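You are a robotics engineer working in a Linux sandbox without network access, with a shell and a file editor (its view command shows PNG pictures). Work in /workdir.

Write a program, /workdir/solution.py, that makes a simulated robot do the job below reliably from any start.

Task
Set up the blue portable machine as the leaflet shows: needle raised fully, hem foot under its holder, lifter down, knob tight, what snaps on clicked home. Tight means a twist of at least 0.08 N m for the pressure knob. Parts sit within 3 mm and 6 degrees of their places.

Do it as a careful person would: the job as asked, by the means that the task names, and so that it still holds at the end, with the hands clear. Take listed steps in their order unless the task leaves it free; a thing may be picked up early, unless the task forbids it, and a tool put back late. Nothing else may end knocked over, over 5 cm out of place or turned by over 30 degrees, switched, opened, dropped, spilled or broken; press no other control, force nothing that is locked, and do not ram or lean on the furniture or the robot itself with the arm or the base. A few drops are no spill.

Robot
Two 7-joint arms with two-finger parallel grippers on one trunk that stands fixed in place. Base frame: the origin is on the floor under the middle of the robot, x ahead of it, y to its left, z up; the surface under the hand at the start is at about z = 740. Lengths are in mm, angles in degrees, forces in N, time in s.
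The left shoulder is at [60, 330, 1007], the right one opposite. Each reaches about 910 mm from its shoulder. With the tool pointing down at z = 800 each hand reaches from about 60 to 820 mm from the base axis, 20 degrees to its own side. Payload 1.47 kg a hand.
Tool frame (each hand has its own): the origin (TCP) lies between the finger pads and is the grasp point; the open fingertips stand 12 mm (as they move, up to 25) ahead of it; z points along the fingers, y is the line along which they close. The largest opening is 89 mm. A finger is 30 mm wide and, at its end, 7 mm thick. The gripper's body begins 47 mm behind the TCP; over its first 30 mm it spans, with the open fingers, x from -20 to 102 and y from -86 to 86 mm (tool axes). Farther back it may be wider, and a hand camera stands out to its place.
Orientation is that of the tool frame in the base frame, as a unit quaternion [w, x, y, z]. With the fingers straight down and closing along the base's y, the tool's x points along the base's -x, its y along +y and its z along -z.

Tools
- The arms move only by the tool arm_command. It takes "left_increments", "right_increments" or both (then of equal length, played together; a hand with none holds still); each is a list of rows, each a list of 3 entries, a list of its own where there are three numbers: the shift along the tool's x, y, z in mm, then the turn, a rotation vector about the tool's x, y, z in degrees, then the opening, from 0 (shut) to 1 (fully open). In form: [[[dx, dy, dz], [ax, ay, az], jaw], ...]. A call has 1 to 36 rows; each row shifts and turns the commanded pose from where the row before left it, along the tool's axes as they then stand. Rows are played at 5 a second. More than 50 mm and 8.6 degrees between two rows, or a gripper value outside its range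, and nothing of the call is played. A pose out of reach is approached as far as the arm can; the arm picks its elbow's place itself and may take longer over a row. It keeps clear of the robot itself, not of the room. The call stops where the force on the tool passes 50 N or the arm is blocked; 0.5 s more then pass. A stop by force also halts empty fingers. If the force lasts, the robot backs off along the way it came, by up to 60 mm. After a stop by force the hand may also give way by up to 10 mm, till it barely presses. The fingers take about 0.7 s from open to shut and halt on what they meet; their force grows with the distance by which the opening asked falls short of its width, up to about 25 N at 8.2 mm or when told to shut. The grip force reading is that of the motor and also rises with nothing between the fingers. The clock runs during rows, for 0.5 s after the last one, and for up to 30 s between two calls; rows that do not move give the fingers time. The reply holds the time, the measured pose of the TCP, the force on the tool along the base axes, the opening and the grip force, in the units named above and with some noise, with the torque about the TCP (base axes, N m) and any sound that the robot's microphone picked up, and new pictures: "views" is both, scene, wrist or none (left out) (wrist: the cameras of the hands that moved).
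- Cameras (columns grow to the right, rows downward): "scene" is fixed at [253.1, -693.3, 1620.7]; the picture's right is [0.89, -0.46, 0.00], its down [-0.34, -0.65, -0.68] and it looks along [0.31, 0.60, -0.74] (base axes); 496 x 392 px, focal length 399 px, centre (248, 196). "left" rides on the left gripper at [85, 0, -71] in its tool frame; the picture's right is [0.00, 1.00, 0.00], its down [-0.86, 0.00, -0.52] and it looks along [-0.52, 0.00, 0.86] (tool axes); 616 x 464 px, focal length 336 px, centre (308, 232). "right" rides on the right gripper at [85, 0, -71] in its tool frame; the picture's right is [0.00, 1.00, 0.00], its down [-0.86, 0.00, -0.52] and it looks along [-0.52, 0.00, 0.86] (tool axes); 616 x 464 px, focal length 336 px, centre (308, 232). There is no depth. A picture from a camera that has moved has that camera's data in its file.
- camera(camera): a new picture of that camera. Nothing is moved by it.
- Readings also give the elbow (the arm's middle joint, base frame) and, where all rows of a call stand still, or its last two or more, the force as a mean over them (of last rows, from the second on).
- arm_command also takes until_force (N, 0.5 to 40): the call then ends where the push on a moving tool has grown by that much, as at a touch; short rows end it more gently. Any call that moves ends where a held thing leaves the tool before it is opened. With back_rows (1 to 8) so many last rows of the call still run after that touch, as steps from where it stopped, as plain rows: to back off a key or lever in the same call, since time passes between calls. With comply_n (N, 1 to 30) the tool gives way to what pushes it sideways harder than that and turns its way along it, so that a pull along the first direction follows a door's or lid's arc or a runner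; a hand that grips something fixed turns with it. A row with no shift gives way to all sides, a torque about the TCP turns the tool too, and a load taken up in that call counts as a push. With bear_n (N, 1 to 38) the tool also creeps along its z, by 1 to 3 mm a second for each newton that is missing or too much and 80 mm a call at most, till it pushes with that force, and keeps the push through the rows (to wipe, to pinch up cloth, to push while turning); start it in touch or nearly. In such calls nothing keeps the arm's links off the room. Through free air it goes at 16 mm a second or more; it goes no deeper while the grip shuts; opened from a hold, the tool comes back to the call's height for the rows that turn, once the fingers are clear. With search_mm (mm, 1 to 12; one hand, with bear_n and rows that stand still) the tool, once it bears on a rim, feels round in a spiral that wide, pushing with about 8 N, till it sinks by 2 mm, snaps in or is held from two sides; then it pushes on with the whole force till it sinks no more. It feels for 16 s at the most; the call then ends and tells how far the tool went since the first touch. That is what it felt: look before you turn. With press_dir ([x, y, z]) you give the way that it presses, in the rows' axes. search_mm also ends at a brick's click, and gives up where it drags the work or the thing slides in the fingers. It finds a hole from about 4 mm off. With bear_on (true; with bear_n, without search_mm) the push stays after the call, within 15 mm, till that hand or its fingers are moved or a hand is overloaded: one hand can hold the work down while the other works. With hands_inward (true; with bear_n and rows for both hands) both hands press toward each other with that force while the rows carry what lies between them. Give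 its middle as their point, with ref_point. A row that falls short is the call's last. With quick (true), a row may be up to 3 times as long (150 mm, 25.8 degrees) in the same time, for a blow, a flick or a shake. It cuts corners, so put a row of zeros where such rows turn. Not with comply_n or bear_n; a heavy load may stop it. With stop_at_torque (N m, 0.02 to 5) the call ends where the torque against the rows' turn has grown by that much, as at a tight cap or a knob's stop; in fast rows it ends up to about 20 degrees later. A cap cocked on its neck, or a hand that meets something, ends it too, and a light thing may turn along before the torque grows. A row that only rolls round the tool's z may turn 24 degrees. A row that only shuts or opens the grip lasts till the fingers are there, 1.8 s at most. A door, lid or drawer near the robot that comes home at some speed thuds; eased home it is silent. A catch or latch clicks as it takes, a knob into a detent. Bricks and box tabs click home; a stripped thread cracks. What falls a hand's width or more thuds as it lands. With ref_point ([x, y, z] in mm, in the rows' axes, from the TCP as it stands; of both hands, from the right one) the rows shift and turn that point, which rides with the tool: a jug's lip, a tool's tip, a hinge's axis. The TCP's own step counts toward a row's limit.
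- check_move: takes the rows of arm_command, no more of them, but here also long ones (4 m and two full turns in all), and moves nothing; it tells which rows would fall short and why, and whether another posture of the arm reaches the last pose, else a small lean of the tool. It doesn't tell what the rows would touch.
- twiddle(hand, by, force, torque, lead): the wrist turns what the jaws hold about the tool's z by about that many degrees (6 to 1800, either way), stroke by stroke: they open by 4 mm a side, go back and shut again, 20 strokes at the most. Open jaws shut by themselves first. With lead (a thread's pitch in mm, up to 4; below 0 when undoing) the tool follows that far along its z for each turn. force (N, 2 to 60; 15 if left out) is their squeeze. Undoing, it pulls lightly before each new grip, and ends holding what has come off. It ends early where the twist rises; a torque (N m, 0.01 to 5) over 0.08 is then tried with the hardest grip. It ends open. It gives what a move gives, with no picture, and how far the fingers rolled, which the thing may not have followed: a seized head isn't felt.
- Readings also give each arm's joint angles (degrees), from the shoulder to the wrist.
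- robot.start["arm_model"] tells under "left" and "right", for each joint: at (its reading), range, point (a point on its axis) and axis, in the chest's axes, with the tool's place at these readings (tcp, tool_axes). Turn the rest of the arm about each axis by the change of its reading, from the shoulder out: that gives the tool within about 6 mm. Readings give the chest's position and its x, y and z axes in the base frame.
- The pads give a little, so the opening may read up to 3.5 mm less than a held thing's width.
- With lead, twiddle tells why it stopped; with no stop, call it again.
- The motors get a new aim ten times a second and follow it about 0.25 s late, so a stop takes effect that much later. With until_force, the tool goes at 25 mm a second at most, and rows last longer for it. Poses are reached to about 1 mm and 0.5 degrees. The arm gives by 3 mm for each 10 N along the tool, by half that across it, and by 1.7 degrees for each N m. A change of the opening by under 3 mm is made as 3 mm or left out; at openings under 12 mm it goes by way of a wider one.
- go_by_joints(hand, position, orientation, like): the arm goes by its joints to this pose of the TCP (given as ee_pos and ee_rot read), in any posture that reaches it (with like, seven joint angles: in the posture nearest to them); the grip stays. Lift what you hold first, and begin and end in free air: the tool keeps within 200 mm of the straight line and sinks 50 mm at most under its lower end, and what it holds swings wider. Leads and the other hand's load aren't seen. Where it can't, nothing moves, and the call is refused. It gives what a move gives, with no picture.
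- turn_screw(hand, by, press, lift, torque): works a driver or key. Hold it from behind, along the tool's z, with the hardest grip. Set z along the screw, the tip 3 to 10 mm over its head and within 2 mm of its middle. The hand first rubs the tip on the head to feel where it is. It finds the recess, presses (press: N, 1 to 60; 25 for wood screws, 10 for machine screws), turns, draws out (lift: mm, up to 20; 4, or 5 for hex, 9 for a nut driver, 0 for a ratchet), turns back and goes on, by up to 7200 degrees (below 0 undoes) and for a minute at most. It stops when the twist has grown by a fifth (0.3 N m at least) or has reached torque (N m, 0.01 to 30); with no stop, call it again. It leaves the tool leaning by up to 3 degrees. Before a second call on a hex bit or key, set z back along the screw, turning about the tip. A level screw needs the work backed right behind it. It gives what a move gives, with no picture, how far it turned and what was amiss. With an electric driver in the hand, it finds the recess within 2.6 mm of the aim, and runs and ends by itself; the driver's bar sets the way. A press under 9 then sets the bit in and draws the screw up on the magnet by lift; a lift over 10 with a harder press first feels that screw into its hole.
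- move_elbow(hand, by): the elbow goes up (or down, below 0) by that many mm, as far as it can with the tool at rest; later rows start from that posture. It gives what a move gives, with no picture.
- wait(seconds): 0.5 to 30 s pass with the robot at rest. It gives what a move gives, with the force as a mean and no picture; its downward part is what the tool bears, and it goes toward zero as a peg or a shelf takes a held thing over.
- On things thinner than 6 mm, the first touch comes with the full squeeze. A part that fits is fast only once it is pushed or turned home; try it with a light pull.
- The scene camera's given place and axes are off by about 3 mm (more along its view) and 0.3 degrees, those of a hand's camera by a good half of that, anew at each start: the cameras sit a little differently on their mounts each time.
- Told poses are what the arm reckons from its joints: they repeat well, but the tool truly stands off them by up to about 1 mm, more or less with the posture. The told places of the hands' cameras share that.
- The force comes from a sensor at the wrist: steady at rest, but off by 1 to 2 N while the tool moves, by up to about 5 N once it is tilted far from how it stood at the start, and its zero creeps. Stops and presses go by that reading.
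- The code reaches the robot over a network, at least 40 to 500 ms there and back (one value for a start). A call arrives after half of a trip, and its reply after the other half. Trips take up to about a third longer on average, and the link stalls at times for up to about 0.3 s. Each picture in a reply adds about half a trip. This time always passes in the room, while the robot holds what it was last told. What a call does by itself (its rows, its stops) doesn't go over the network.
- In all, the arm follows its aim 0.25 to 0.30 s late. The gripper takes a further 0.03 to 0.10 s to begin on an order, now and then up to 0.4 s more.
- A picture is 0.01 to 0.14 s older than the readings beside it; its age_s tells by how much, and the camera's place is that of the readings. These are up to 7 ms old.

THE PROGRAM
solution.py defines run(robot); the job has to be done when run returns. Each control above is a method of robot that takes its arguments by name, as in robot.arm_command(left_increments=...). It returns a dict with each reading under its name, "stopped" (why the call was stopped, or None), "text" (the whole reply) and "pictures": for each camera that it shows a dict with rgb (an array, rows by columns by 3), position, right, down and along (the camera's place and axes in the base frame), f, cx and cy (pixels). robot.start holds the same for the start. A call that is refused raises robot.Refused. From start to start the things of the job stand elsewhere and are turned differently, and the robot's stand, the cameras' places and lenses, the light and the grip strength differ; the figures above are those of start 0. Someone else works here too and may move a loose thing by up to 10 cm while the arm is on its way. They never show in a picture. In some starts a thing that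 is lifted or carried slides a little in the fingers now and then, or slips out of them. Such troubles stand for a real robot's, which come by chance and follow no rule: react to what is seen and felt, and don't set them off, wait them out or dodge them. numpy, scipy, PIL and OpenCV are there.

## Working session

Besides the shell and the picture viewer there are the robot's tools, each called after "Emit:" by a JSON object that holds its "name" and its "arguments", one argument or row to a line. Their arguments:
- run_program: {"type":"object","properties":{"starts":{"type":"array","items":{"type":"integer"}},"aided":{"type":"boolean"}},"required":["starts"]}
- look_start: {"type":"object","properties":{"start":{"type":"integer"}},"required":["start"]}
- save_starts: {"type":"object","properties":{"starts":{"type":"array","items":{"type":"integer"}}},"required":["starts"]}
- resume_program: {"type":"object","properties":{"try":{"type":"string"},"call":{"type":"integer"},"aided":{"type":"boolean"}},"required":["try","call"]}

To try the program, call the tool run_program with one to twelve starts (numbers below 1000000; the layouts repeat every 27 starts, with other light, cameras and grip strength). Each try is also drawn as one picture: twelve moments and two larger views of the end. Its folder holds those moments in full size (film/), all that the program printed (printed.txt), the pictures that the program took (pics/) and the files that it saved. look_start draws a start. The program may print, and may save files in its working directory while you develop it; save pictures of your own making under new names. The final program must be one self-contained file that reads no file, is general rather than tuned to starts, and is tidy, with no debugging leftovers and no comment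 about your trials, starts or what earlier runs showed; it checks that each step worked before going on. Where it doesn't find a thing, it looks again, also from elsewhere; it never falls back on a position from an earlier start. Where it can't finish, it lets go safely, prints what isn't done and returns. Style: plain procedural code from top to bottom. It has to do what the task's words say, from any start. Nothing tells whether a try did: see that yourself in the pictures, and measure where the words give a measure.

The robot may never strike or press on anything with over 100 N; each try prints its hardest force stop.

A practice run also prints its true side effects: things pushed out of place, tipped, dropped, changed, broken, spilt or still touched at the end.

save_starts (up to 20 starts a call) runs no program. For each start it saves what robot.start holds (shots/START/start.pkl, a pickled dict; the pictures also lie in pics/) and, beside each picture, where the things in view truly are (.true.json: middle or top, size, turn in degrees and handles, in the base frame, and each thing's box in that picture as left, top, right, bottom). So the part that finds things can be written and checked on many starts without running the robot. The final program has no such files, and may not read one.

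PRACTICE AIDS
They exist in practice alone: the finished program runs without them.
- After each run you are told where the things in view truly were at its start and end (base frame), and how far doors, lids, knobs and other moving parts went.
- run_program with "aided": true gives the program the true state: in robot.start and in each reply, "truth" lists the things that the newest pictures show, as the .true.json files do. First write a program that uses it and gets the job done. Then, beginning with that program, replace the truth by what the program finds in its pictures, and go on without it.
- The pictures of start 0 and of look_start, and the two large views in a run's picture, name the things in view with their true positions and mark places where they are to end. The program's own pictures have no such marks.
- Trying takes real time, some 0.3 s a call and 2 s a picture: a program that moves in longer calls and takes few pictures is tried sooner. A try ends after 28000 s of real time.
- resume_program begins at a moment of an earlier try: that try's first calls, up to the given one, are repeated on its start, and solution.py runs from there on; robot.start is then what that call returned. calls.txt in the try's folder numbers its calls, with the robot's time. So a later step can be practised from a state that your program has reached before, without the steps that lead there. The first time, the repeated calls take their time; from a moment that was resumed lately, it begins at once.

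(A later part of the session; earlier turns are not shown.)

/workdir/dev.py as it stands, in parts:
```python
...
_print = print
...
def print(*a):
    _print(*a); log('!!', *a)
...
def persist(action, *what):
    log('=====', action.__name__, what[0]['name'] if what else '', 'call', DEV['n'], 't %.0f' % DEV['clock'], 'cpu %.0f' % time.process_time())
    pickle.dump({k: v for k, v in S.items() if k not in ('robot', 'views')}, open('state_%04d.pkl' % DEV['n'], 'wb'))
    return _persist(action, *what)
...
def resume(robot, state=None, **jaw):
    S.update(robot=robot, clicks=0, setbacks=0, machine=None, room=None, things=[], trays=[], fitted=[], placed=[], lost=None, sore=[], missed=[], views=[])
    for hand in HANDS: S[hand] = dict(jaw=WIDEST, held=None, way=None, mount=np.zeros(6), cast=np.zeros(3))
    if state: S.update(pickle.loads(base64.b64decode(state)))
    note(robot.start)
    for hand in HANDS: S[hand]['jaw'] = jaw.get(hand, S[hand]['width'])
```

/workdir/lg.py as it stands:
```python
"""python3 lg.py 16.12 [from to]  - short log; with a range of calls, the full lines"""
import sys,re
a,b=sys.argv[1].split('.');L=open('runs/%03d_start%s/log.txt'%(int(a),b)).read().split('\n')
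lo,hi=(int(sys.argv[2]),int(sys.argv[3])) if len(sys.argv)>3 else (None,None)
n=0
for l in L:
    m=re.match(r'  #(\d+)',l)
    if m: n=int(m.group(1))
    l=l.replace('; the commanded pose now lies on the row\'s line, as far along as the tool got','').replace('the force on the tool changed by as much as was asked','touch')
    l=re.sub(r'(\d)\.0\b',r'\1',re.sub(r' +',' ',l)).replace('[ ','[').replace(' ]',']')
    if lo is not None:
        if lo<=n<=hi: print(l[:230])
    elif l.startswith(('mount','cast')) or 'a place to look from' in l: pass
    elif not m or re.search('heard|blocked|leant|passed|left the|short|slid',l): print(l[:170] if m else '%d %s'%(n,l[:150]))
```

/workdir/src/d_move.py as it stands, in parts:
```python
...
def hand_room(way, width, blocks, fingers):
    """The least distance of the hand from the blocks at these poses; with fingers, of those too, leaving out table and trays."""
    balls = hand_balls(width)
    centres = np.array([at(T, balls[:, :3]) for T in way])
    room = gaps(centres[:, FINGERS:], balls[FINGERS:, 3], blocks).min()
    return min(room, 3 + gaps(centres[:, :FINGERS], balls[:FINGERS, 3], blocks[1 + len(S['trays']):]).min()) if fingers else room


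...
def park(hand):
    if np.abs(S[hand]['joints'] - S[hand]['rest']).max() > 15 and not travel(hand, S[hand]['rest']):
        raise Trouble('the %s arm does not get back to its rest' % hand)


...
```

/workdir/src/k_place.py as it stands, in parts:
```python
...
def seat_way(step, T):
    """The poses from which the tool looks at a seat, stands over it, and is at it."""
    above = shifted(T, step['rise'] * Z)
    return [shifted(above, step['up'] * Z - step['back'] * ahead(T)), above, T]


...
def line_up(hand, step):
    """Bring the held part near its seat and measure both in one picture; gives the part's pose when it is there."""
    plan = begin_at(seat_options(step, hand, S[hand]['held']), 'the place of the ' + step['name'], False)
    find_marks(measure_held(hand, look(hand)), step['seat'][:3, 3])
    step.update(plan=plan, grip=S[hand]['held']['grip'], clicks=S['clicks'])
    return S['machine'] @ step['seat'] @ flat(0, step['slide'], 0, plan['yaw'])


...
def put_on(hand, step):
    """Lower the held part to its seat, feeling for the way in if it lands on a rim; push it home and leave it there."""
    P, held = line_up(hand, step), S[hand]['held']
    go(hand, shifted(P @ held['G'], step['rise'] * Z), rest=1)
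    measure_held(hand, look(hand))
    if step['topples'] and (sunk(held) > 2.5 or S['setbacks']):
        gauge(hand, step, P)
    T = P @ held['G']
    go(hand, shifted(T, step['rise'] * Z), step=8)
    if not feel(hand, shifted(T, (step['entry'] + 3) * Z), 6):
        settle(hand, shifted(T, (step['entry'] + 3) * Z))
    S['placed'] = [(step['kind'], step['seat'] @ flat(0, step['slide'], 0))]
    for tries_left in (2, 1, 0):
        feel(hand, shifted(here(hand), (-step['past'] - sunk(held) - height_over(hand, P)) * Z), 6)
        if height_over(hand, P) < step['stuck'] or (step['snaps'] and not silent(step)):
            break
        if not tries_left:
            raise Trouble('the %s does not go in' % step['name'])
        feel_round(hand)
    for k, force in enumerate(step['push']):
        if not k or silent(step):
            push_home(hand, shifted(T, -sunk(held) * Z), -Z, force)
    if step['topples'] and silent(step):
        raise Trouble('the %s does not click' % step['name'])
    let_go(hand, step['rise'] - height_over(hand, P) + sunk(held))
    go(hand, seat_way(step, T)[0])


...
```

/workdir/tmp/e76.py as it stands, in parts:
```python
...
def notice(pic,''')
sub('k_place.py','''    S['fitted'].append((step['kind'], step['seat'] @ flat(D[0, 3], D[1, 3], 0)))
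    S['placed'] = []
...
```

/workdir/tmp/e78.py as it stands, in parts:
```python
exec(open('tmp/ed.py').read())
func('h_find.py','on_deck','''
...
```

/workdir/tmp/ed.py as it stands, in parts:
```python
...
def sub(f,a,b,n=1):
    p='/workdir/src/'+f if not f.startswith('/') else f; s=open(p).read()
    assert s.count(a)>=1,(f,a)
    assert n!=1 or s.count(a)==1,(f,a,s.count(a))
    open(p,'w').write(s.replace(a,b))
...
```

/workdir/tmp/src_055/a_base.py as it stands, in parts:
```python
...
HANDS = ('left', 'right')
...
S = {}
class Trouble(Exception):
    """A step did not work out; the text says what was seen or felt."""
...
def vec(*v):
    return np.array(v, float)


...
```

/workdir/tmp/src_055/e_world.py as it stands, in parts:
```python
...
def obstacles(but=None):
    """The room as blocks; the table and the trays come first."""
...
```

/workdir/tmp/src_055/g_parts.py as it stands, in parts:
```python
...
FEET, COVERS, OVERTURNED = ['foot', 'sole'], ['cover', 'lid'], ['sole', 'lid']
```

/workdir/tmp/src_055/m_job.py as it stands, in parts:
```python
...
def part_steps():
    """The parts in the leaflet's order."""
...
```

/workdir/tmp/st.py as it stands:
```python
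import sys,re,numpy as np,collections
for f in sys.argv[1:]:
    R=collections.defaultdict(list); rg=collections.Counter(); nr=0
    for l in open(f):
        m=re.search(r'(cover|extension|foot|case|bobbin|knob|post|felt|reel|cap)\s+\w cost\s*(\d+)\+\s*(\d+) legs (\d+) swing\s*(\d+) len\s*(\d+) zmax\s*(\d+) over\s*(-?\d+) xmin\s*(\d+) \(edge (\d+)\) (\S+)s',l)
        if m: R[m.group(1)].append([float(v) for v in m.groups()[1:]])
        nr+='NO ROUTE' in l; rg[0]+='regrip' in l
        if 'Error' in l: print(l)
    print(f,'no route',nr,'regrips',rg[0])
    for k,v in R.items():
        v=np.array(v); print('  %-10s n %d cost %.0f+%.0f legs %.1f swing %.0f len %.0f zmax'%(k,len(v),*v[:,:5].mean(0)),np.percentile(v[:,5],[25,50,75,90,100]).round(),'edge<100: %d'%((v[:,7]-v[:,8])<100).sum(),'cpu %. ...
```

```bash
cd /workdir && cat > tmp/e79.py <<'EOF'
exec(open('tmp/ed.py').read())
sub('k_place.py','''    P, held = line_up(hand, step), S[hand]['held']
''','''    P, held = line_up(hand, step), S[hand]['held']
    if hand_room(seat_way(step, P @ held['G']), held['width'], obstacles(), False) < -3:
        raise Trouble('the %s has tipped too far in the fingers' % step['name'])
''')
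EOF
python3 tmp/e79.py; cat rs.py x17.py; sed -n '183,190p' runs/057_start75/calls.txt | cut -c1-150; python3 lg.py 57.75 183 192 | cut -c1-150
```

```text
"""python3 rs.py 23.7 48 body.py : builds solution.py with STATE from that run's state file"""
import sys,base64,subprocess
a,b=sys.argv[1].split('.')
st=base64.b64encode(open('/workdir/runs/%03d_start%s/state_%04d.pkl'%(int(a),b,int(sys.argv[2])),'rb').read()).decode()
open('/workdir/tmp/st.py','w').write('\nSTATE = %r\n'%st)
subprocess.run(['python3','build.py','dev.py','tmp/st.py',*sys.argv[3:]],cwd='/workdir',check=True)
def run(robot):
    steps = part_steps()
    try:
        resume(robot, STATE)
        S['things'] = [t for t in S['things'] if t['kind'] != 'extension']
        S['lost'] = vec(-110, -185, 200)
        persist(fit, steps[3])
        for hand in HANDS: park(hand)
    except Exception:
        print(traceback.format_exc())
    _print('\n' * 2000)
183 263.5 s camera
184 265.2 s arm_command
185 266.0 s arm_command
186 269.2 s arm_command
187 270.7 s go_by_joints
188 273.9 s go_by_joints
189 276.9 s go_by_joints
190 279.3 s arm_command
 #183 P26 picture right w 5.9
held moved [-0. 0.1 -0.6 -0.6 0. -0.7] 0.96
marks [-1.2 -1.7 -0.5 0.] 0.88 M [592.1 -15.7 739.5] 0.15
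 #184 t265 r [582.3 -38.9 844.9] F [0. -0.3 -0.2] tz -0.00 w 0 stopped in row 5 (right hand): the held thing left the tool
 #185 t266 r [583.6 -36.8 846.1] F [0.1 -0.3 -0.3] tz -0.00 w 0 until_force=10 
 #186 t269 r [521.6 -37.1 853.] F [0.4 -0.1 -0.1] tz 0.01 w 0 until_force=10 
!! Trying again: stopped in row 5 (right hand): the held thing left the tool; the commanded pose is now the measured one
 #187 t271 r [444.9 -85.5 892.3] F [0.3 -0.1 -0.2] tz 0.01 w 0 travel 
 #188 t274 r [439.9 -313.5 1129.8] F [-0.1 0. 0.1] tz 0.01 w 0 
 #189 t277 l [547.7 -47.9 935.] F [0.7 -0.4 0.] tz 0.00 w 0 travel 
 #190 t279 l [547.5 -48.1 935.] F [1. -0.4 0.] tz 0.01 w 88.9 
begin_at a place to look from 0.2s ('left', 'cost 98', 'head 15 lean 31', [49, 20, -5, 103, -35, 46, 83])
 #191 t280 l [547.6 -48.1 934.9] F [0.9 -0.4 -0.1] tz 0.01 w 88.9 
 #192 P27 picture left w 88.9
notice 8.8s extension(470,-52,740|-112 0.98) knob(593,195,745|0 0.69)
```

```bash
cd /workdir && ls && cat build.py && wc -l src/*.py && ls runs | tail -5
```

```text
aik.py
aik_body.py
build.py
calib.py
chk.py
dev.py
dv.py
e1.py
e2.py
e3.py
fing.py
fitl.py
g4.py
geo.py
kin.py
lay.py
lg.py
lib0.py
mm.py
mont.py
mont2.py
mt.py
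pics
pl.py
rs.py
runs
shots
sm.py
solution.py
src
start0
t1.py
tmp
x1.py
x10.py
x11.py
x12.py
x13.py
x14.py
x15.py
x16.py
x17.py
x18.py
x2.py
x3.py
x4.py
x5.py
x6.py
x7.py
x8.py
x9.py
xlib.py
import glob,sys
src=''.join(open(f).read() for f in sorted(glob.glob('/workdir/src/[a-y]_*.py')))
for f in sys.argv[1:]: src+=open(f).read()
open('/workdir/solution.py','w').write(src)
compile(src,'s','exec')
    88 src/a_base.py
   146 src/b_arm.py
   104 src/c_edges.py
   336 src/d_move.py
    42 src/e_world.py
    71 src/f_camera.py
    75 src/g_parts.py
   235 src/h_find.py
   139 src/i_look.py
   317 src/j_grip.py
   325 src/k_place.py
    86 src/l_controls.py
   105 src/m_job.py
  2069 total
057_start83
057_start85
057_start86
057_start87
057_start88
```

```bash
cd /workdir && cat x17.py; cat rs.py; cat src/m_job.py
```

```text
def run(robot):
    steps = part_steps()
    try:
        resume(robot, STATE)
        S['things'] = [t for t in S['things'] if t['kind'] != 'extension']
        S['lost'] = vec(-110, -185, 200)
        persist(fit, steps[3])
        for hand in HANDS: park(hand)
    except Exception:
        print(traceback.format_exc())
    _print('\n' * 2000)
"""python3 rs.py 23.7 48 body.py : builds solution.py with STATE from that run's state file"""
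import sys,base64,subprocess
a,b=sys.argv[1].split('.')
st=base64.b64encode(open('/workdir/runs/%03d_start%s/state_%04d.pkl'%(int(a),b,int(sys.argv[2])),'rb').read()).decode()
open('/workdir/tmp/st.py','w').write('\nSTATE = %r\n'%st)
subprocess.run(['python3','build.py','dev.py','tmp/st.py',*sys.argv[3:]],cwd='/workdir',check=True)
# ---------------------------------------------------------------- the job

TRIES = 9


def part_step(name, kind, seat, holds, entry, **more):
    """One part of the leaflet.

    seat: its place in the machine's frame; entry: how high over that it first meets the machine;
    stuck: from what height on it has not found its way in; past: how far beyond the seat the fingers may aim;
    rise, up, back: where the tool waits over the seat and looks from; push: the forces that it gets while still held;
    press: the opening and the height at which fingertips can press on it; topples: it may be let go only once it is fast;
    swings: angles by which the tool must be able to turn about the seat."""
    step = dict(name=name, kind=kind, kinds=[kind], seat=flat(*seat), holds=holds, other_holds=[], entry=entry, stuck=3.5, past=2.5,
                rise=entry + 12, up=8, back=48, slide=0, free=seat[2] > TOP, swings=(), snaps=False, push=(), press=None,
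                topples=False, place=put_on, finish=see_home)
    return {**step, **more}


def part_steps():
    """The parts in the leaflet's order."""
    def holds(width, height, *leans):
        return [hold(width, height, lean, cost=25 * k) for k, lean in enumerate(leans)]

    def on_post(side, z):
        return (*SOCKETS[side][:2], z)

    cover_holds = [hold(5.2, 4.4, lean, 0, RIB, yaw, range(-57, 58, 3), cost=abs(lean - 25))
                   for yaw in (0, 180) for lean in (10, 25, 38, 50, 56, 62)]
    cover_holds += [hold(25.2, 4.4, lean, 0, RIB, yaw + skew, cost=abs(lean - 25) + 3 * abs(skew) + 20)
                    for yaw in (90, -90) for skew in range(-27, 28, 9) for lean in (10, 25, 38, 52, 60)]
    extension_holds = {yaw: [hold(57, 26, lean, x, 0, yaw, (0, -10, 10), cost=abs(x) + abs(lean - 25))
                             for lean in (0, 25, 40, 55) for x in (0, -20, 20)] for yaw in (0, 180)}
    end_holds = [hold(57, 37, lean, x, 0, yaw, (0, -10, 10, -20, 20), cost=100 + abs(x))
                 for lean in (0, 3, 15, 40, 60) for x in (-46, -36, 36, 46) for yaw in (0, 180)]
    foot_holds = [hold(12.5, -1.5, lean, 7, 0, yaw, range(-30, 31, 10), cost=lean) for yaw in (0, 180) for lean in (10, 25, 45, 60)]
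    foot_holds += [hold(36, -1.5, lean, 0.7, 0, yaw, cost=120 + lean) for yaw in (90, -90) for lean in (10, 25, 45, 60)]
    return [
        part_step('bobbin case', 'case', (0, 0, 38.5), holds(32.5, 7.5, 52), 6, rise=32, press=(24, 13)),
        part_step('wound bobbin', 'bobbin', (0, 0, 42.2), holds(20.8, 6.5, 52), 9.5, rise=28, stuck=7, past=-3.8, thread='red'),
        part_step('hook cover', 'cover', (0, 0, 58.5), [hold(5.2, 4.4, 52, 1, RIB)], 4, kinds=COVERS,
                  other_holds=cover_holds, back=62, stuck=2.8, snaps=True, press=(0, 3)),
        part_step('bed extension', 'extension', (33, 71.5, 12), extension_holds[0], 7, other_holds=extension_holds[180] + end_holds,
                  rise=25, slide=17, back=70, up=35, finish=push_along),
        part_step('empty bobbin', 'bobbin', WINDER, holds(20.8, 1.2, 40, 52, 64), 17.5,
                  stuck=6, snaps=True, push=(25,), press=(8, 11.5), thread=None),
        part_step('pressure knob', 'knob', STUD, holds(26, 3, 27, 38), 15, stuck=10, swings=(45, -45), finish=tighten),
        *[part_step(side + ' spool post', 'post', on_post(side, 238.5), holds(6, 14, 42, 54), 8.5,
                    stuck=5.5, snaps=True, push=(25, 31, 37), press=(8, 13), topples=True) for side in HANDS],
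        *[part_step(side + ' felt', 'felt', on_post(side, 251.5), holds(29.5, -1.5, 40, 52), 62, stuck=25, press=(10, 5)) for side in HANDS],
        *[part_step(colour + ' reel', 'reel', on_post(side, 256.5), holds(30, 14, 40, 52), 57, stuck=25, press=(10, 42), thread=colour)
          for side, colour in zip(HANDS, ('red', 'yellow'))],
        *[part_step(side + ' spool cap', 'cap', on_post(side, 298.5), holds(14, 4.5, 40, 52), 15,
                    stuck=11, snaps=True, push=(18,), press=(16, 4)) for side in HANDS],
        part_step('hem foot', 'foot', (46.2, 0, BED), [hold(12.5, -1.5, 67, 2)], 0,
                  kinds=FEET, other_holds=foot_holds, rise=2, back=60, up=22, place=slip_under, finish=set_straight),
    ]


def fit(step):
    """Bring a part to its seat, unless it was last seen there, and make it fast."""
    if not S['placed'] or any(map(holding, HANDS)):
        S['placed'] = []
        step['place'](fetch(step), step)
    step['finish'](step)


def persist(action, *what):
    """Do something, trying again after trouble."""
    moved = False
    for S['setbacks'] in range(TRIES):
        try:
            if moved:
                find_machine()
                moved = False
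            return action(*what)
        except Trouble as trouble:
            for hand in HANDS:
                holding(hand)
                back_out(hand)
            if S['setbacks'] == TRIES - 1:
                raise
            print('Trying again:', trouble)
            moved = moved or isinstance(trouble, Moved)


def run(robot):
    *steps, foot = part_steps()
    todo = [(step['name'], fit, step) for step in steps] + [('needle', raise_needle), (foot['name'], fit, foot), ('lifter', lower_lifter)]
    try:
        begin(robot)
        notice(find_machine(), PARTS, S['machine'][:3, 3], 450)
        S['views'] = [survey(*view) for view in AROUND[2::-1]]
        while todo:
            persist(*todo[0][1:])
            todo.pop(0)
    except Trouble as trouble:
        print('Giving up: %s. Not done: %s.' % (trouble, ', '.join(job[0] for job in todo)))
    for hand in HANDS:
        try:
            if holding(hand):
                set_down(hand)
            park(hand)
        except Trouble as trouble:
            print('While clearing the hands:', trouble)
```

```bash
cd /workdir && python3 lg.py 57.75 | sed -n 1,200p | cut -c1-170 | tail -70; ls runs/057_start75 | head -30
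```

```text
69 locate bobbin [539.6 211.5 744. -0. 0. 0.] 1.00 
72 locate bobbin [540.3 212. 744. -0. -0. 0.] 0.67 
85 begin_at the place of the wound bobbin 0.2s ('right', 'cost 57', 'head 0 lean 52', [45, 34, 13, 118, 79, -47, -39])
87 held moved [0.8 0.3 -0.5 -0. 0. 0.] 0.90
87 marks [-1.3 -1.2 -0.8 -0.] 0.88 M [592. -15.1 739.2] 0.09
90 held moved [0.7 0.3 -0.4 -0. 0. 0.] 1.00
95  height 12.5
96  height 3.3
96  height 3.3
99 begin_at the place of the wound bobbin 0.1s ('right', 'cost 51', 'head 0 lean 52', [45, 34, 12, 119, 79, -47, -38])
101 inspect [-0.4 0. 0.1 -0. -0.2 -0.] 1.00
101 fitted wound bobbin [-0.4 0. 0.1 -0. -0.2 -0.] clicks 0
101 ===== fit hook cover call 101 t 139 cpu 33
106 begin_at the hook cover 0.4s ('left', 'cost 58', 'head 58 lean 41', [27, 22, -13, 119, -61, 39, 126])
108 notice 1.4s cover(666,339,750|56 0.74)
108 locate cover [666.9 339.4 750.5 -13. 6.4 56.9] 0.92 
111 locate cover [666.8 339.3 750.9 -13.9 6.3 56.7] 0.90 
127 begin_at the place of the hook cover 1.4s ('left', 'cost 53', 'head 0 lean 52', [63, 39, -2, 106, 94, -42, -47])
129 held moved [-0.1 -0.7 2.9 0.3 -10. 0.7] 0.87
129 marks [1.4 1.1 0. 0.] 0.74 M [593.3 -14. 740.] 0.12
132 held moved [-1.4 -0. 1.3 0. -10. 0.7] 0.93
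134  height 12.9
135  height 11.6
137  height 5.4
138  height 5.1
140  height 4.8
141  height 4.8
143 !! Trying again: the hook cover does not go in
144  refused [64, 18, 5, 122, 93, -40, -39] [62, 8, 5, 125, 60, -15, -8] it found no way there; nothing moved
145  refused [56, 9, 11, 124, 62, -16, -10] [59, -1, 5, 128, 27, 10, 24] it found no way there; nothing moved
151 held moved [-0.3 -0.3 -2.6 0. -0. -0.2] 0.93
154  refused [60, -1, -3, 145, -24, 2, 38] [53, 7, -2, 153, -13, -32, 6] it found no way there; nothing moved
156 begin_at a bare place on the table 0.8s ('left', 'cost 50', 'head -59 lean 51', [54, 27, -1, 150, -8, -49, 1])
 #157 t224 l [349.3 -97.9 814.3] F [0.2 -0.4 0.3] tz -0.00 w 0 stopped in row 1 (left hand): the held thing left the tool
158 !! Trying again: the part has left the fingers
164 notice 8.5s extension(467,-55,738|-112 0.98) cover(379,-84,741|-56 0.83)
165 begin_at the hook cover 0.1s ('right', 'cost 36', 'head -56 lean 50', [73, 25, -5, 115, -38, 78, 146])
167 notice 2.2s cover(379,-84,740|-56 0.85)
167 locate cover [380.1 -84.7 740. -0. -0. -56.3] 0.88 
170 locate cover [380.2 -84.9 740. 0. 0. -56.5] 0.80 
181 begin_at the place of the hook cover 0.3s ('right', 'cost 116', 'head 0 lean 52', [34, 14, 5, 131, -106, 31, 134])
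183 held moved [-0. 0.1 -0.6 -0.6 0. -0.7] 0.96
183 marks [-1.2 -1.7 -0.5 0.] 0.88 M [592.1 -15.7 739.5] 0.15
 #184 t265 r [582.3 -38.9 844.9] F [0. -0.3 -0.2] tz -0.00 w 0 stopped in row 5 (right hand): the held thing left the tool
186 !! Trying again: stopped in row 5 (right hand): the held thing left the tool; the commanded pose is now the measured one
192 notice 8.8s extension(470,-52,740|-112 0.98) knob(593,195,745|0 0.69)
198 notice 3.8s cover(590,-5,802|178 0.60) cover(586,45,802|90 0.50)
200 begin_at the hook cover 0.5s ('left', 'cost 520', 'head -92 lean 49', [1, 25, 4, 107, 56, 63, -122])
202 notice 1.2s lid(602,71,801|88 0.59) lid(633,71,801|91 0.50) lid(586,-85,802|0 0.42)
202 !! Trying again: the hook cover is not where it was seen
205 begin_at the hook cover 0.4s ('left', 'cost 205', 'head 0 lean 57', [47, 26, 7, 139, 62, -52, -18])
207 notice 1.3s cover(586,-7,802|1 0.66) cover(577,59,801|90 0.56)
207 !! Trying again: the hook cover is not where it was seen
208 begin_at the hook cover 0.2s ('left', 'cost 179', 'head 0 lean 58', [62, 35, 2, 117, 86, -53, -37])
210 notice 1.4s cover(597,2,801|90 0.57) cover(579,-25,802|-90 0.50)
210 !! Trying again: the hook cover is not where it was seen
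214 begin_at the hook cover 0.9s ('right', 'cost 539', 'head 0 lean 35', [25, 8, 14, 127, -58, 29, 86])
216 notice 1.3s lid(597,1,801|88 0.50) cover(591,38,802|92 0.44)
216 !! Trying again: the hook cover is not where it was seen
219 notice 1.3s lid(604,44,801|90 0.53) cover(588,0,802|179 0.48) cover(598,-26,802|89 0.47)
223 notice 1.2s cover(615,53,801|88 0.57) cover(586,-6,801|0 0.53)
225 begin_at the hook cover 0.3s ('right', 'cost 250', 'head 0 lean 50', [52, 29, 10, 115, 94, -47, -54])
227 notice 1.4s cover(589,-5,802|179 0.60) lid(579,45,801|89 0.56)
227 locate cover [588.8 -4.7 806. 9.4 4.2 -179.1] 0.64 
227 !! Trying again: the hook cover lies otherwise than it seemed
231 begin_at the hook cover 0.3s ('left', 'cost 274', 'head -91 lean 77', [-17, 39, 13, 108, 72, 77, -146])
233 notice 1.4s cover(597,5,800|89 0.49) cover(652,-6,802|-91 0.47)
233 !! Giving up: the hook cover is not where it was seen. Not done: hook cover, bed extension, empty bobbin, pressure knob, left spool post, right spool 
234 ===== END t 364 cpu 82
234 
calls.txt
dbg_007_loc.jpg
dbg_008_loc.jpg
dbg_009_held.jpg
dbg_009_marks.jpg
dbg_010_held.jpg
dbg_011_insp.jpg
dbg_012_loc.jpg
dbg_013_loc.jpg
dbg_014_held.jpg
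dbg_014_marks.jpg
dbg_015_held.jpg
dbg_016_insp.jpg
dbg_017_loc.jpg
dbg_018_loc.jpg
dbg_019_held.jpg
dbg_019_marks.jpg
dbg_020_held.jpg
dbg_021_held.jpg
dbg_024_loc.jpg
dbg_025_loc.jpg
dbg_026_held.jpg
dbg_026_marks.jpg
dbg_035_loc.jpg
film
film.png
log.txt
pics
printed.txt
solution.py
```

```bash
cd /workdir && ls runs/057_start75 | grep state; cat > x19.py <<'EOF'
def run(robot):
    steps = part_steps()
    try:
        resume(robot, STATE)
        S['things'] = [t for t in S['things'] if t['kind'] not in COVERS]
        S['lost'] = vec(-10, -23, 105)
        S['placed'] = []
        persist(fit, steps[2])
        for hand in HANDS: park(hand)
    except Exception:
        print(traceback.format_exc())
    _print('\n' * 2000)
EOF
python3 rs.py 57.75 101 x19.py; sed -n 1,200p dev.py | grep -n "def resume" -A25; sed -n 183,190p runs/057_start75/calls.txt | cut -c1-200
```

```text
state_0024.pkl
state_0062.pkl
state_0101.pkl
136:def resume(robot, state=None, **jaw):
137-    S.update(robot=robot, clicks=0, setbacks=0, machine=None, room=None, things=[], trays=[], fitted=[], placed=[], lost=None, sore=[], missed=[], views=[])
138-    for hand in HANDS: S[hand] = dict(jaw=WIDEST, held=None, way=None, mount=np.zeros(6), cast=np.zeros(3))
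139-    if state: S.update(pickle.loads(base64.b64decode(state)))
140-    note(robot.start)
141-    for hand in HANDS: S[hand]['jaw'] = jaw.get(hand, S[hand]['width'])
183 263.5 s camera
184 265.2 s arm_command
185 266.0 s arm_command
186 269.2 s arm_command
187 270.7 s go_by_joints
188 273.9 s go_by_joints
189 276.9 s go_by_joints
190 279.3 s arm_command
```

Emit:
{"name": "resume_program", "arguments": {
  "try": "runs/057_start75",
  "call": 186
}}

```text
start 75: the program ran to its end; ended at 835 s after 253 calls; force stops 0; side effects: portable cover is still touched; picture: runs/058_start75/film.png
truly, at the start (base frame, mm): bobbin case middle [549.0, 283.0, 750.0], turned -88.0 degrees; wound bobbin middle [541.0, 213.0, 750.0], turned -88.0 degrees; bed extension middle [468.0, -54.0, 765.0], turned 156.0 degrees; rolled hem foot middle [474.0, 282.0, 758.0], turned -88.0 degrees; spool felt middle [523.0, -367.0, 754.0], turned -107.0 degrees; cotton reel middle [643.0, -404.0, 765.0], turned -107.0 degrees; spool felt middle [505.0, -430.0, 754.0], turned -107.0 degrees; cotton reel middle [624.0, -466.0, 765.0], turned -107.0 degrees; hook cover middle [666.0, 339.0, 757.0], turned -32.0 degrees; unwound bobbin middle [481.0, 211.0, 750.0], turned -88.0 degrees; pressure knob middle [594.0, 197.0, 752.0], turned -88.0 degrees; spool post middle [700.0, -421.0, 784.0], turned -107.0 degrees; spool cap middle [583.0, -385.0, 751.0], turned -107.0 degrees; spool post middle [686.0, -469.0, 784.0], turned -107.0 degrees; spool cap middle [564.0, -448.0, 751.0], turned -107.0 degrees; foot lifter middle [611.0, -77.0, 890.0], turned to 0.1 degrees (shut 0.0, open 50.0)
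truly, at the end (base frame, mm): bobbin case middle [593.0, -14.0, 785.0], turned -112.0 degrees; wound bobbin middle [592.0, -15.0, 788.0], turned -139.0 degrees; bed extension middle [466.0, -53.0, 765.0], turned 161.0 degrees; rolled hem foot middle [474.0, 282.0, 758.0], turned -88.0 degrees; spool felt middle [523.0, -367.0, 754.0], turned -107.0 degrees; cotton reel middle [643.0, -404.0, 765.0], turned -107.0 degrees; spool felt middle [505.0, -430.0, 754.0], turned -107.0 degrees; cotton reel middle [624.0, -466.0, 765.0], turned -107.0 degrees; hook cover middle [451.0, 75.0, 1009.0], turned 49.0 degrees; unwound bobbin middle [481.0, 211.0, 750.0], turned -88.0 degrees; pressure knob middle [594.0, 197.0, 752.0], turned -88.0 degrees; spool post middle [700.0, -421.0, 784.0], turned -107.0 degrees; spool cap middle [583.0, -385.0, 751.0], turned -107.0 degrees; spool post middle [686.0, -469.0, 784.0], turned -107.0 degrees; spool cap middle [564.0, -448.0, 751.0], turned -107.0 degrees; foot lifter middle [611.0, -77.0, 890.0], turned to 0.3 degrees (shut 0.0, open 50.0)
truly, parts that move: foot lifter turns from 0 (shut) to 50 (open) degrees: 0.1 at the start, 0.1 to 0.3 on the way, 0.3 at the end; balance wheel turns from 0 (shut) to 200 (open) degrees: -0 at the start, -0 to -0 on the way, -0 at the end; needle rod slides from -1 (shut) to 21 (open) mm: -0 at the start, -0 to -0 on the way, -0 at the end; foot holder slides from 0 (shut) to 9 (open) mm: 0.1 at the start, 0.1 to 0.1 on the way, 0.1 at the end

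    if not take_leg(hand, joints):
           ~~~~~~~~^^^^^^^^^^^^^^
  File "solution.py", line 604, in take_leg
    go(hand, *[tool_pose(hand, q) for q in np.linspace(last, joints, 4)[1:]], rest=1)
    ~~^^^^^^^^^^^^^^^^^^^^^^^^^^^^^^^^^^^^^^^^^^^^^^^^^^^^^^^^^^^^^^^^^^^^^^^^^^^^^^^
  File "solution.py", line 398, in go
    raise upset(hand, stopped)
<run_path>.Moved: stopped in row 5 (left hand): the arm was blocked (forearm on something outside); the commanded pose is now the measured one
```

```bash
cd /workdir && python3 lg.py 58.75 | cut -c1-190 | head -90
```

```text
0 ===== fit hook cover call 0 t 270 cpu 1
1  OTHER POSTURE [33, 8, 5, 132, -99, 30, 126] [19, 4, 16, 121, -34, 34, 60] [28, 4, 8, 121, -33, 34, 59]
6 notice 9.4s extension(466,-53,739|-109 0.98) lid(520,-113,742|166 0.73) knob(592,195,743|0 0.69) foot(482,209,755|-77 0.42)
6 begin_at the hook cover 0.1s no arm reaches the hook cover
6 !! Trying again: no arm reaches the hook cover
9 notice 2.7s lid(521,-112,743|166 0.67)
9 begin_at the hook cover 0.1s no arm reaches the hook cover
9 !! Trying again: no arm reaches the hook cover
12 notice 2.7s lid(521,-113,743|166 0.68)
17 begin_at the hook cover 3.6s ('right', 'cost 849', 'head -19 lean 35', [49, 28, -6, 123, 112, -31, -55])
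26 notice 10.2s extension(465,-54,738|-109 0.98) cap(580,-381,746|0 0.88) lid(521,-112,745|166 0.70)
28 begin_at the hook cover 2.4s ('right', 'cost 805', 'head -39 lean 34', [38, 17, -5, 130, -59, 38, 122])
37 notice 9.4s felt(522,-369,748|0 0.86) cover(520,-126,743|166 0.60)
40 begin_at the hook cover 0.4s ('left', 'cost 501', 'head -16 lean 25', [53, 25, -1, 110, -35, 31, 59])
42 notice 2.5s lid(521,-123,744|167 0.64)
42 !! Trying again: the hook cover is not where it was seen
45  OTHER POSTURE [49, 25, 10, 89, 148, -39, -132] [57, 47, -0, 79, 146, -27, -126] [54, 46, 5, 81, 136, -28, -119]
46 begin_at the hook cover 2.1s ('left', 'cost 822', 'head -29 lean 34', [54, 46, 5, 81, 136, -28, -119])
56 notice 8.2s felt(522,-369,747|0 0.86) extension(465,-54,738|-109 0.98) cap(579,-381,747|0 0.88) cover(512,-144,743|167 0.65)
59 begin_at the hook cover 0.2s ('left', 'cost 463', 'head -7 lean 25', [60, 30, -5, 101, -31, 40, 66])
61 notice 2.4s lid(514,-141,744|167 0.66)
61 !! Trying again: the hook cover is not where it was seen
63 begin_at the hook cover 1.0s ('left', 'cost 788', 'head -9 lean 34', [53, 38, -2, 99, -55, 27, 89])
69  OTHER POSTURE [6, -43, -2, 138, -4, 54, 6] [-16, 0, 51, 126, -36, 62, 114] [-6, 0, 41, 126, -36, 62, 114]
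72 notice 9.3s felt(522,-368,748|0 0.87) felt(503,-429,752|0 0.91) cover(510,-159,744|168 0.62) extension(462,-64,739|71 0.98)
75 begin_at the hook cover 0.4s ('right', 'cost 469', 'head -6 lean 26', [26, 10, 10, 127, 141, -25, -101])
77 notice 2.3s cover(511,-158,743|168 0.63)
77 locate cover [511.2 -158.9 743.9 -2.3 -11.9 167.9] 0.79 
80 locate cover [511.2 -158.8 743.8 -1.4 -11.9 168.] 0.77 
90 !! Trying again: the jaws did not shut on the hook cover
92 begin_at the hook cover 0.4s ('right', 'cost 590', 'head -41 lean 26', [46, 23, -1, 113, 140, -43, -59])
94 notice 2.1s cover(511,-157,743|168 0.70)
94 locate cover [511.5 -157.7 744.1 -1.1 -11.6 167.9] 0.84 
97 locate cover [511.4 -157.6 743.9 -2.9 -11.6 167.9] 0.75 
108 !! Trying again: the jaws did not shut on the hook cover
113 begin_at the hook cover 0.4s ('left', 'cost 557', 'head -41 lean 26', [48, 22, 2, 116, -31, 19, 30])
115 notice 2.5s lid(515,-154,744|168 0.66)
115 !! Trying again: the hook cover is not where it was seen
120 begin_at the hook cover 1.0s ('right', 'cost 766', 'head 50 lean 58', [-13, 36, 2, 146, -60, -58, -2])
129 notice 8.7s felt(522,-368,748|0 0.87) felt(504,-431,748|0 0.91) cap(579,-381,748|0 0.88) cap(561,-443,747|0 0.88) lid(504,-172,745|168 0.66)
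135 begin_at the hook cover 0.8s ('left', 'cost 749', 'head -9 lean 34', [58, 38, -4, 98, -53, 28, 90])
145 notice 9.0s felt(522,-369,748|0 0.87) felt(503,-431,748|0 0.91) cap(579,-382,747|0 0.88) extension(465,-54,739|-109 0.98) lid(494,-185,745|166 0.69) e
149 begin_at the hook cover 0.7s ('left', 'cost 741', 'head 40 lean 34', [64, 56, -2, 63, -34, 73, 117])
159 notice 8.9s extension(465,-54,739|-108 0.98) felt(503,-429,749|0 0.91) felt(523,-368,747|0 0.87) cap(578,-381,747|0 0.88) cap(560,-442,746|0 0.88) lid
162 begin_at the hook cover 0.9s ('left', 'cost 747', 'head 30 lean 34', [67, 48, -5, 79, -36, 62, 114])
170 notice 10.2s felt(522,-368,749|0 0.87) lid(456,-206,746|160 0.67) extension(460,-69,737|-109 0.47)
172 begin_at the hook cover 1.7s ('right', 'cost 752', 'head 90 lean 34', [44, 4, -39, 146, 59, 45, -134])
180 notice 8.8s felt(522,-368,749|0 0.87) lid(444,-210,745|157 0.68)
182 begin_at the hook cover 1.4s ('right', 'cost 740', 'head -70 lean 35', [52, 8, -17, 140, -42, 51, 138])
192 notice 9.6s felt(523,-368,748|0 0.87) felt(504,-431,748|0 0.91) extension(464,-55,739|-108 0.98) lid(428,-217,745|155 0.73)
192 !! Trying again: the hook cover cannot be gripped as it has to be
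194 begin_at the hook cover 1.5s ('right', 'cost 766', 'head -39 lean 50', [58, 31, 6, 143, 106, -54, -6])
202 notice 8.8s extension(465,-54,738|-108 0.98) felt(523,-368,748|0 0.87) cap(578,-382,746|0 0.88) lid(428,-214,744|154 0.76)
207 begin_at the hook cover 0.3s ('left', 'cost 221', 'head -27 lean 65', [57, 31, 20, 124, -116, 60, 141])
209 notice 2.6s lid(431,-214,745|155 0.76) case(500,-327,743|0 0.44)
209 locate lid [431.8 -214.4 745.3 1.9 -11.3 154.7] 1.00 
212 locate lid [430.1 -214. 747. 3.2 -13.3 155.3] 0.79 
223  OTHER POSTURE [46, 8, 10, 131, -53, 37, 71] [51, 4, 5, 131, -15, 23, 31] [40, 4, 16, 131, -17, 23, 33]
224  OTHER POSTURE [40, 4, 16, 131, -17, 23, 33] [54, 0, -0, 131, 24, 9, -9] [35, 0, 19, 131, 24, 9, -10]
226  refused [56, -3, -3, 132, 60, -5, -48] [61, -7, -10, 132, 100, -19, -89] it found no way there; nothing moved
227  refused [5, -14, 41, 143, 59, -8, -43] [65, -11, -14, 132, 138, -32, -129] it found no way there; nothing moved
229  refused [16, -34, 33, 150, 77, 3, -56] [39, -27, 18, 143, 110, -16, -87] it found no way there; nothing moved
230  refused [15, -37, 37, 152, 79, -1, -49] [64, -19, 2, 136, 141, -36, -118] it found no way there; nothing moved
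233  refused [22, -48, 30, 148, 79, 17, -50] [44, -33, 15, 142, 110, -10, -83] it found no way there; nothing moved
234  refused [23, -40, 31, 148, 94, 3, -61] [64, -19, 2, 136, 141, -36, -118] it found no way there; nothing moved
236  refused [27, -46, 30, 150, 81, 8, -51] [46, -33, 15, 139, 114, -16, -89] it found no way there; nothing moved
237  refused [23, -43, 31, 150, 79, -0, -45] [67, -20, -2, 129, 146, -42, -125] it found no way there; nothing moved
238 travel refused
243  refused [9, -24, 7, 145, -89, -10, 68] [15, -17, -4, 141, -128, -34, 104] it found no way there; nothing moved
 #244 t834 l [442.9 78.1 1034.2] F [0.5 -0.3 0.2] tz -0.02 w 72.9 the left forearm leant on something, up to 44 N | stopped in row 5 (left hand): the arm was blocked (for
244 !! Traceback (most recent call last):
244  File "solution.py", line 598, in take_leg
244  reply = note(S['robot'].go_by_joints(hand=hand, position=T[:3, 3].tolist(), orientation=[w, x, y, z], like=joints.tolist()))
244  ~~~~~~~~~~~~~~~~~~~~~~~^^^^^^^^^^^^^^^^^^^^^^^^^^^^^^^^^^^^^^^^^^^^^^^^^^^^^^^^^^^^^^^^^^^^^^^^^^^^^^^^^^^^^^^
244  File "solution.py", line 2107, in go_by_joints
244  try: r = g(**k)
244  ~^^^^^
244  return self._answer()
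244  ~~~~~~~~~~~~^^
244 Refused: it found no way there; nothing moved
244 
244 During handling of the above exception, another exception occurred:
244 
244 Traceback (most recent call last):
244  File "solution.py", line 2220, in run
244  persist(fit, steps[2])
244  ~~~~~~~^^^^^^^^^^^^^^^
```

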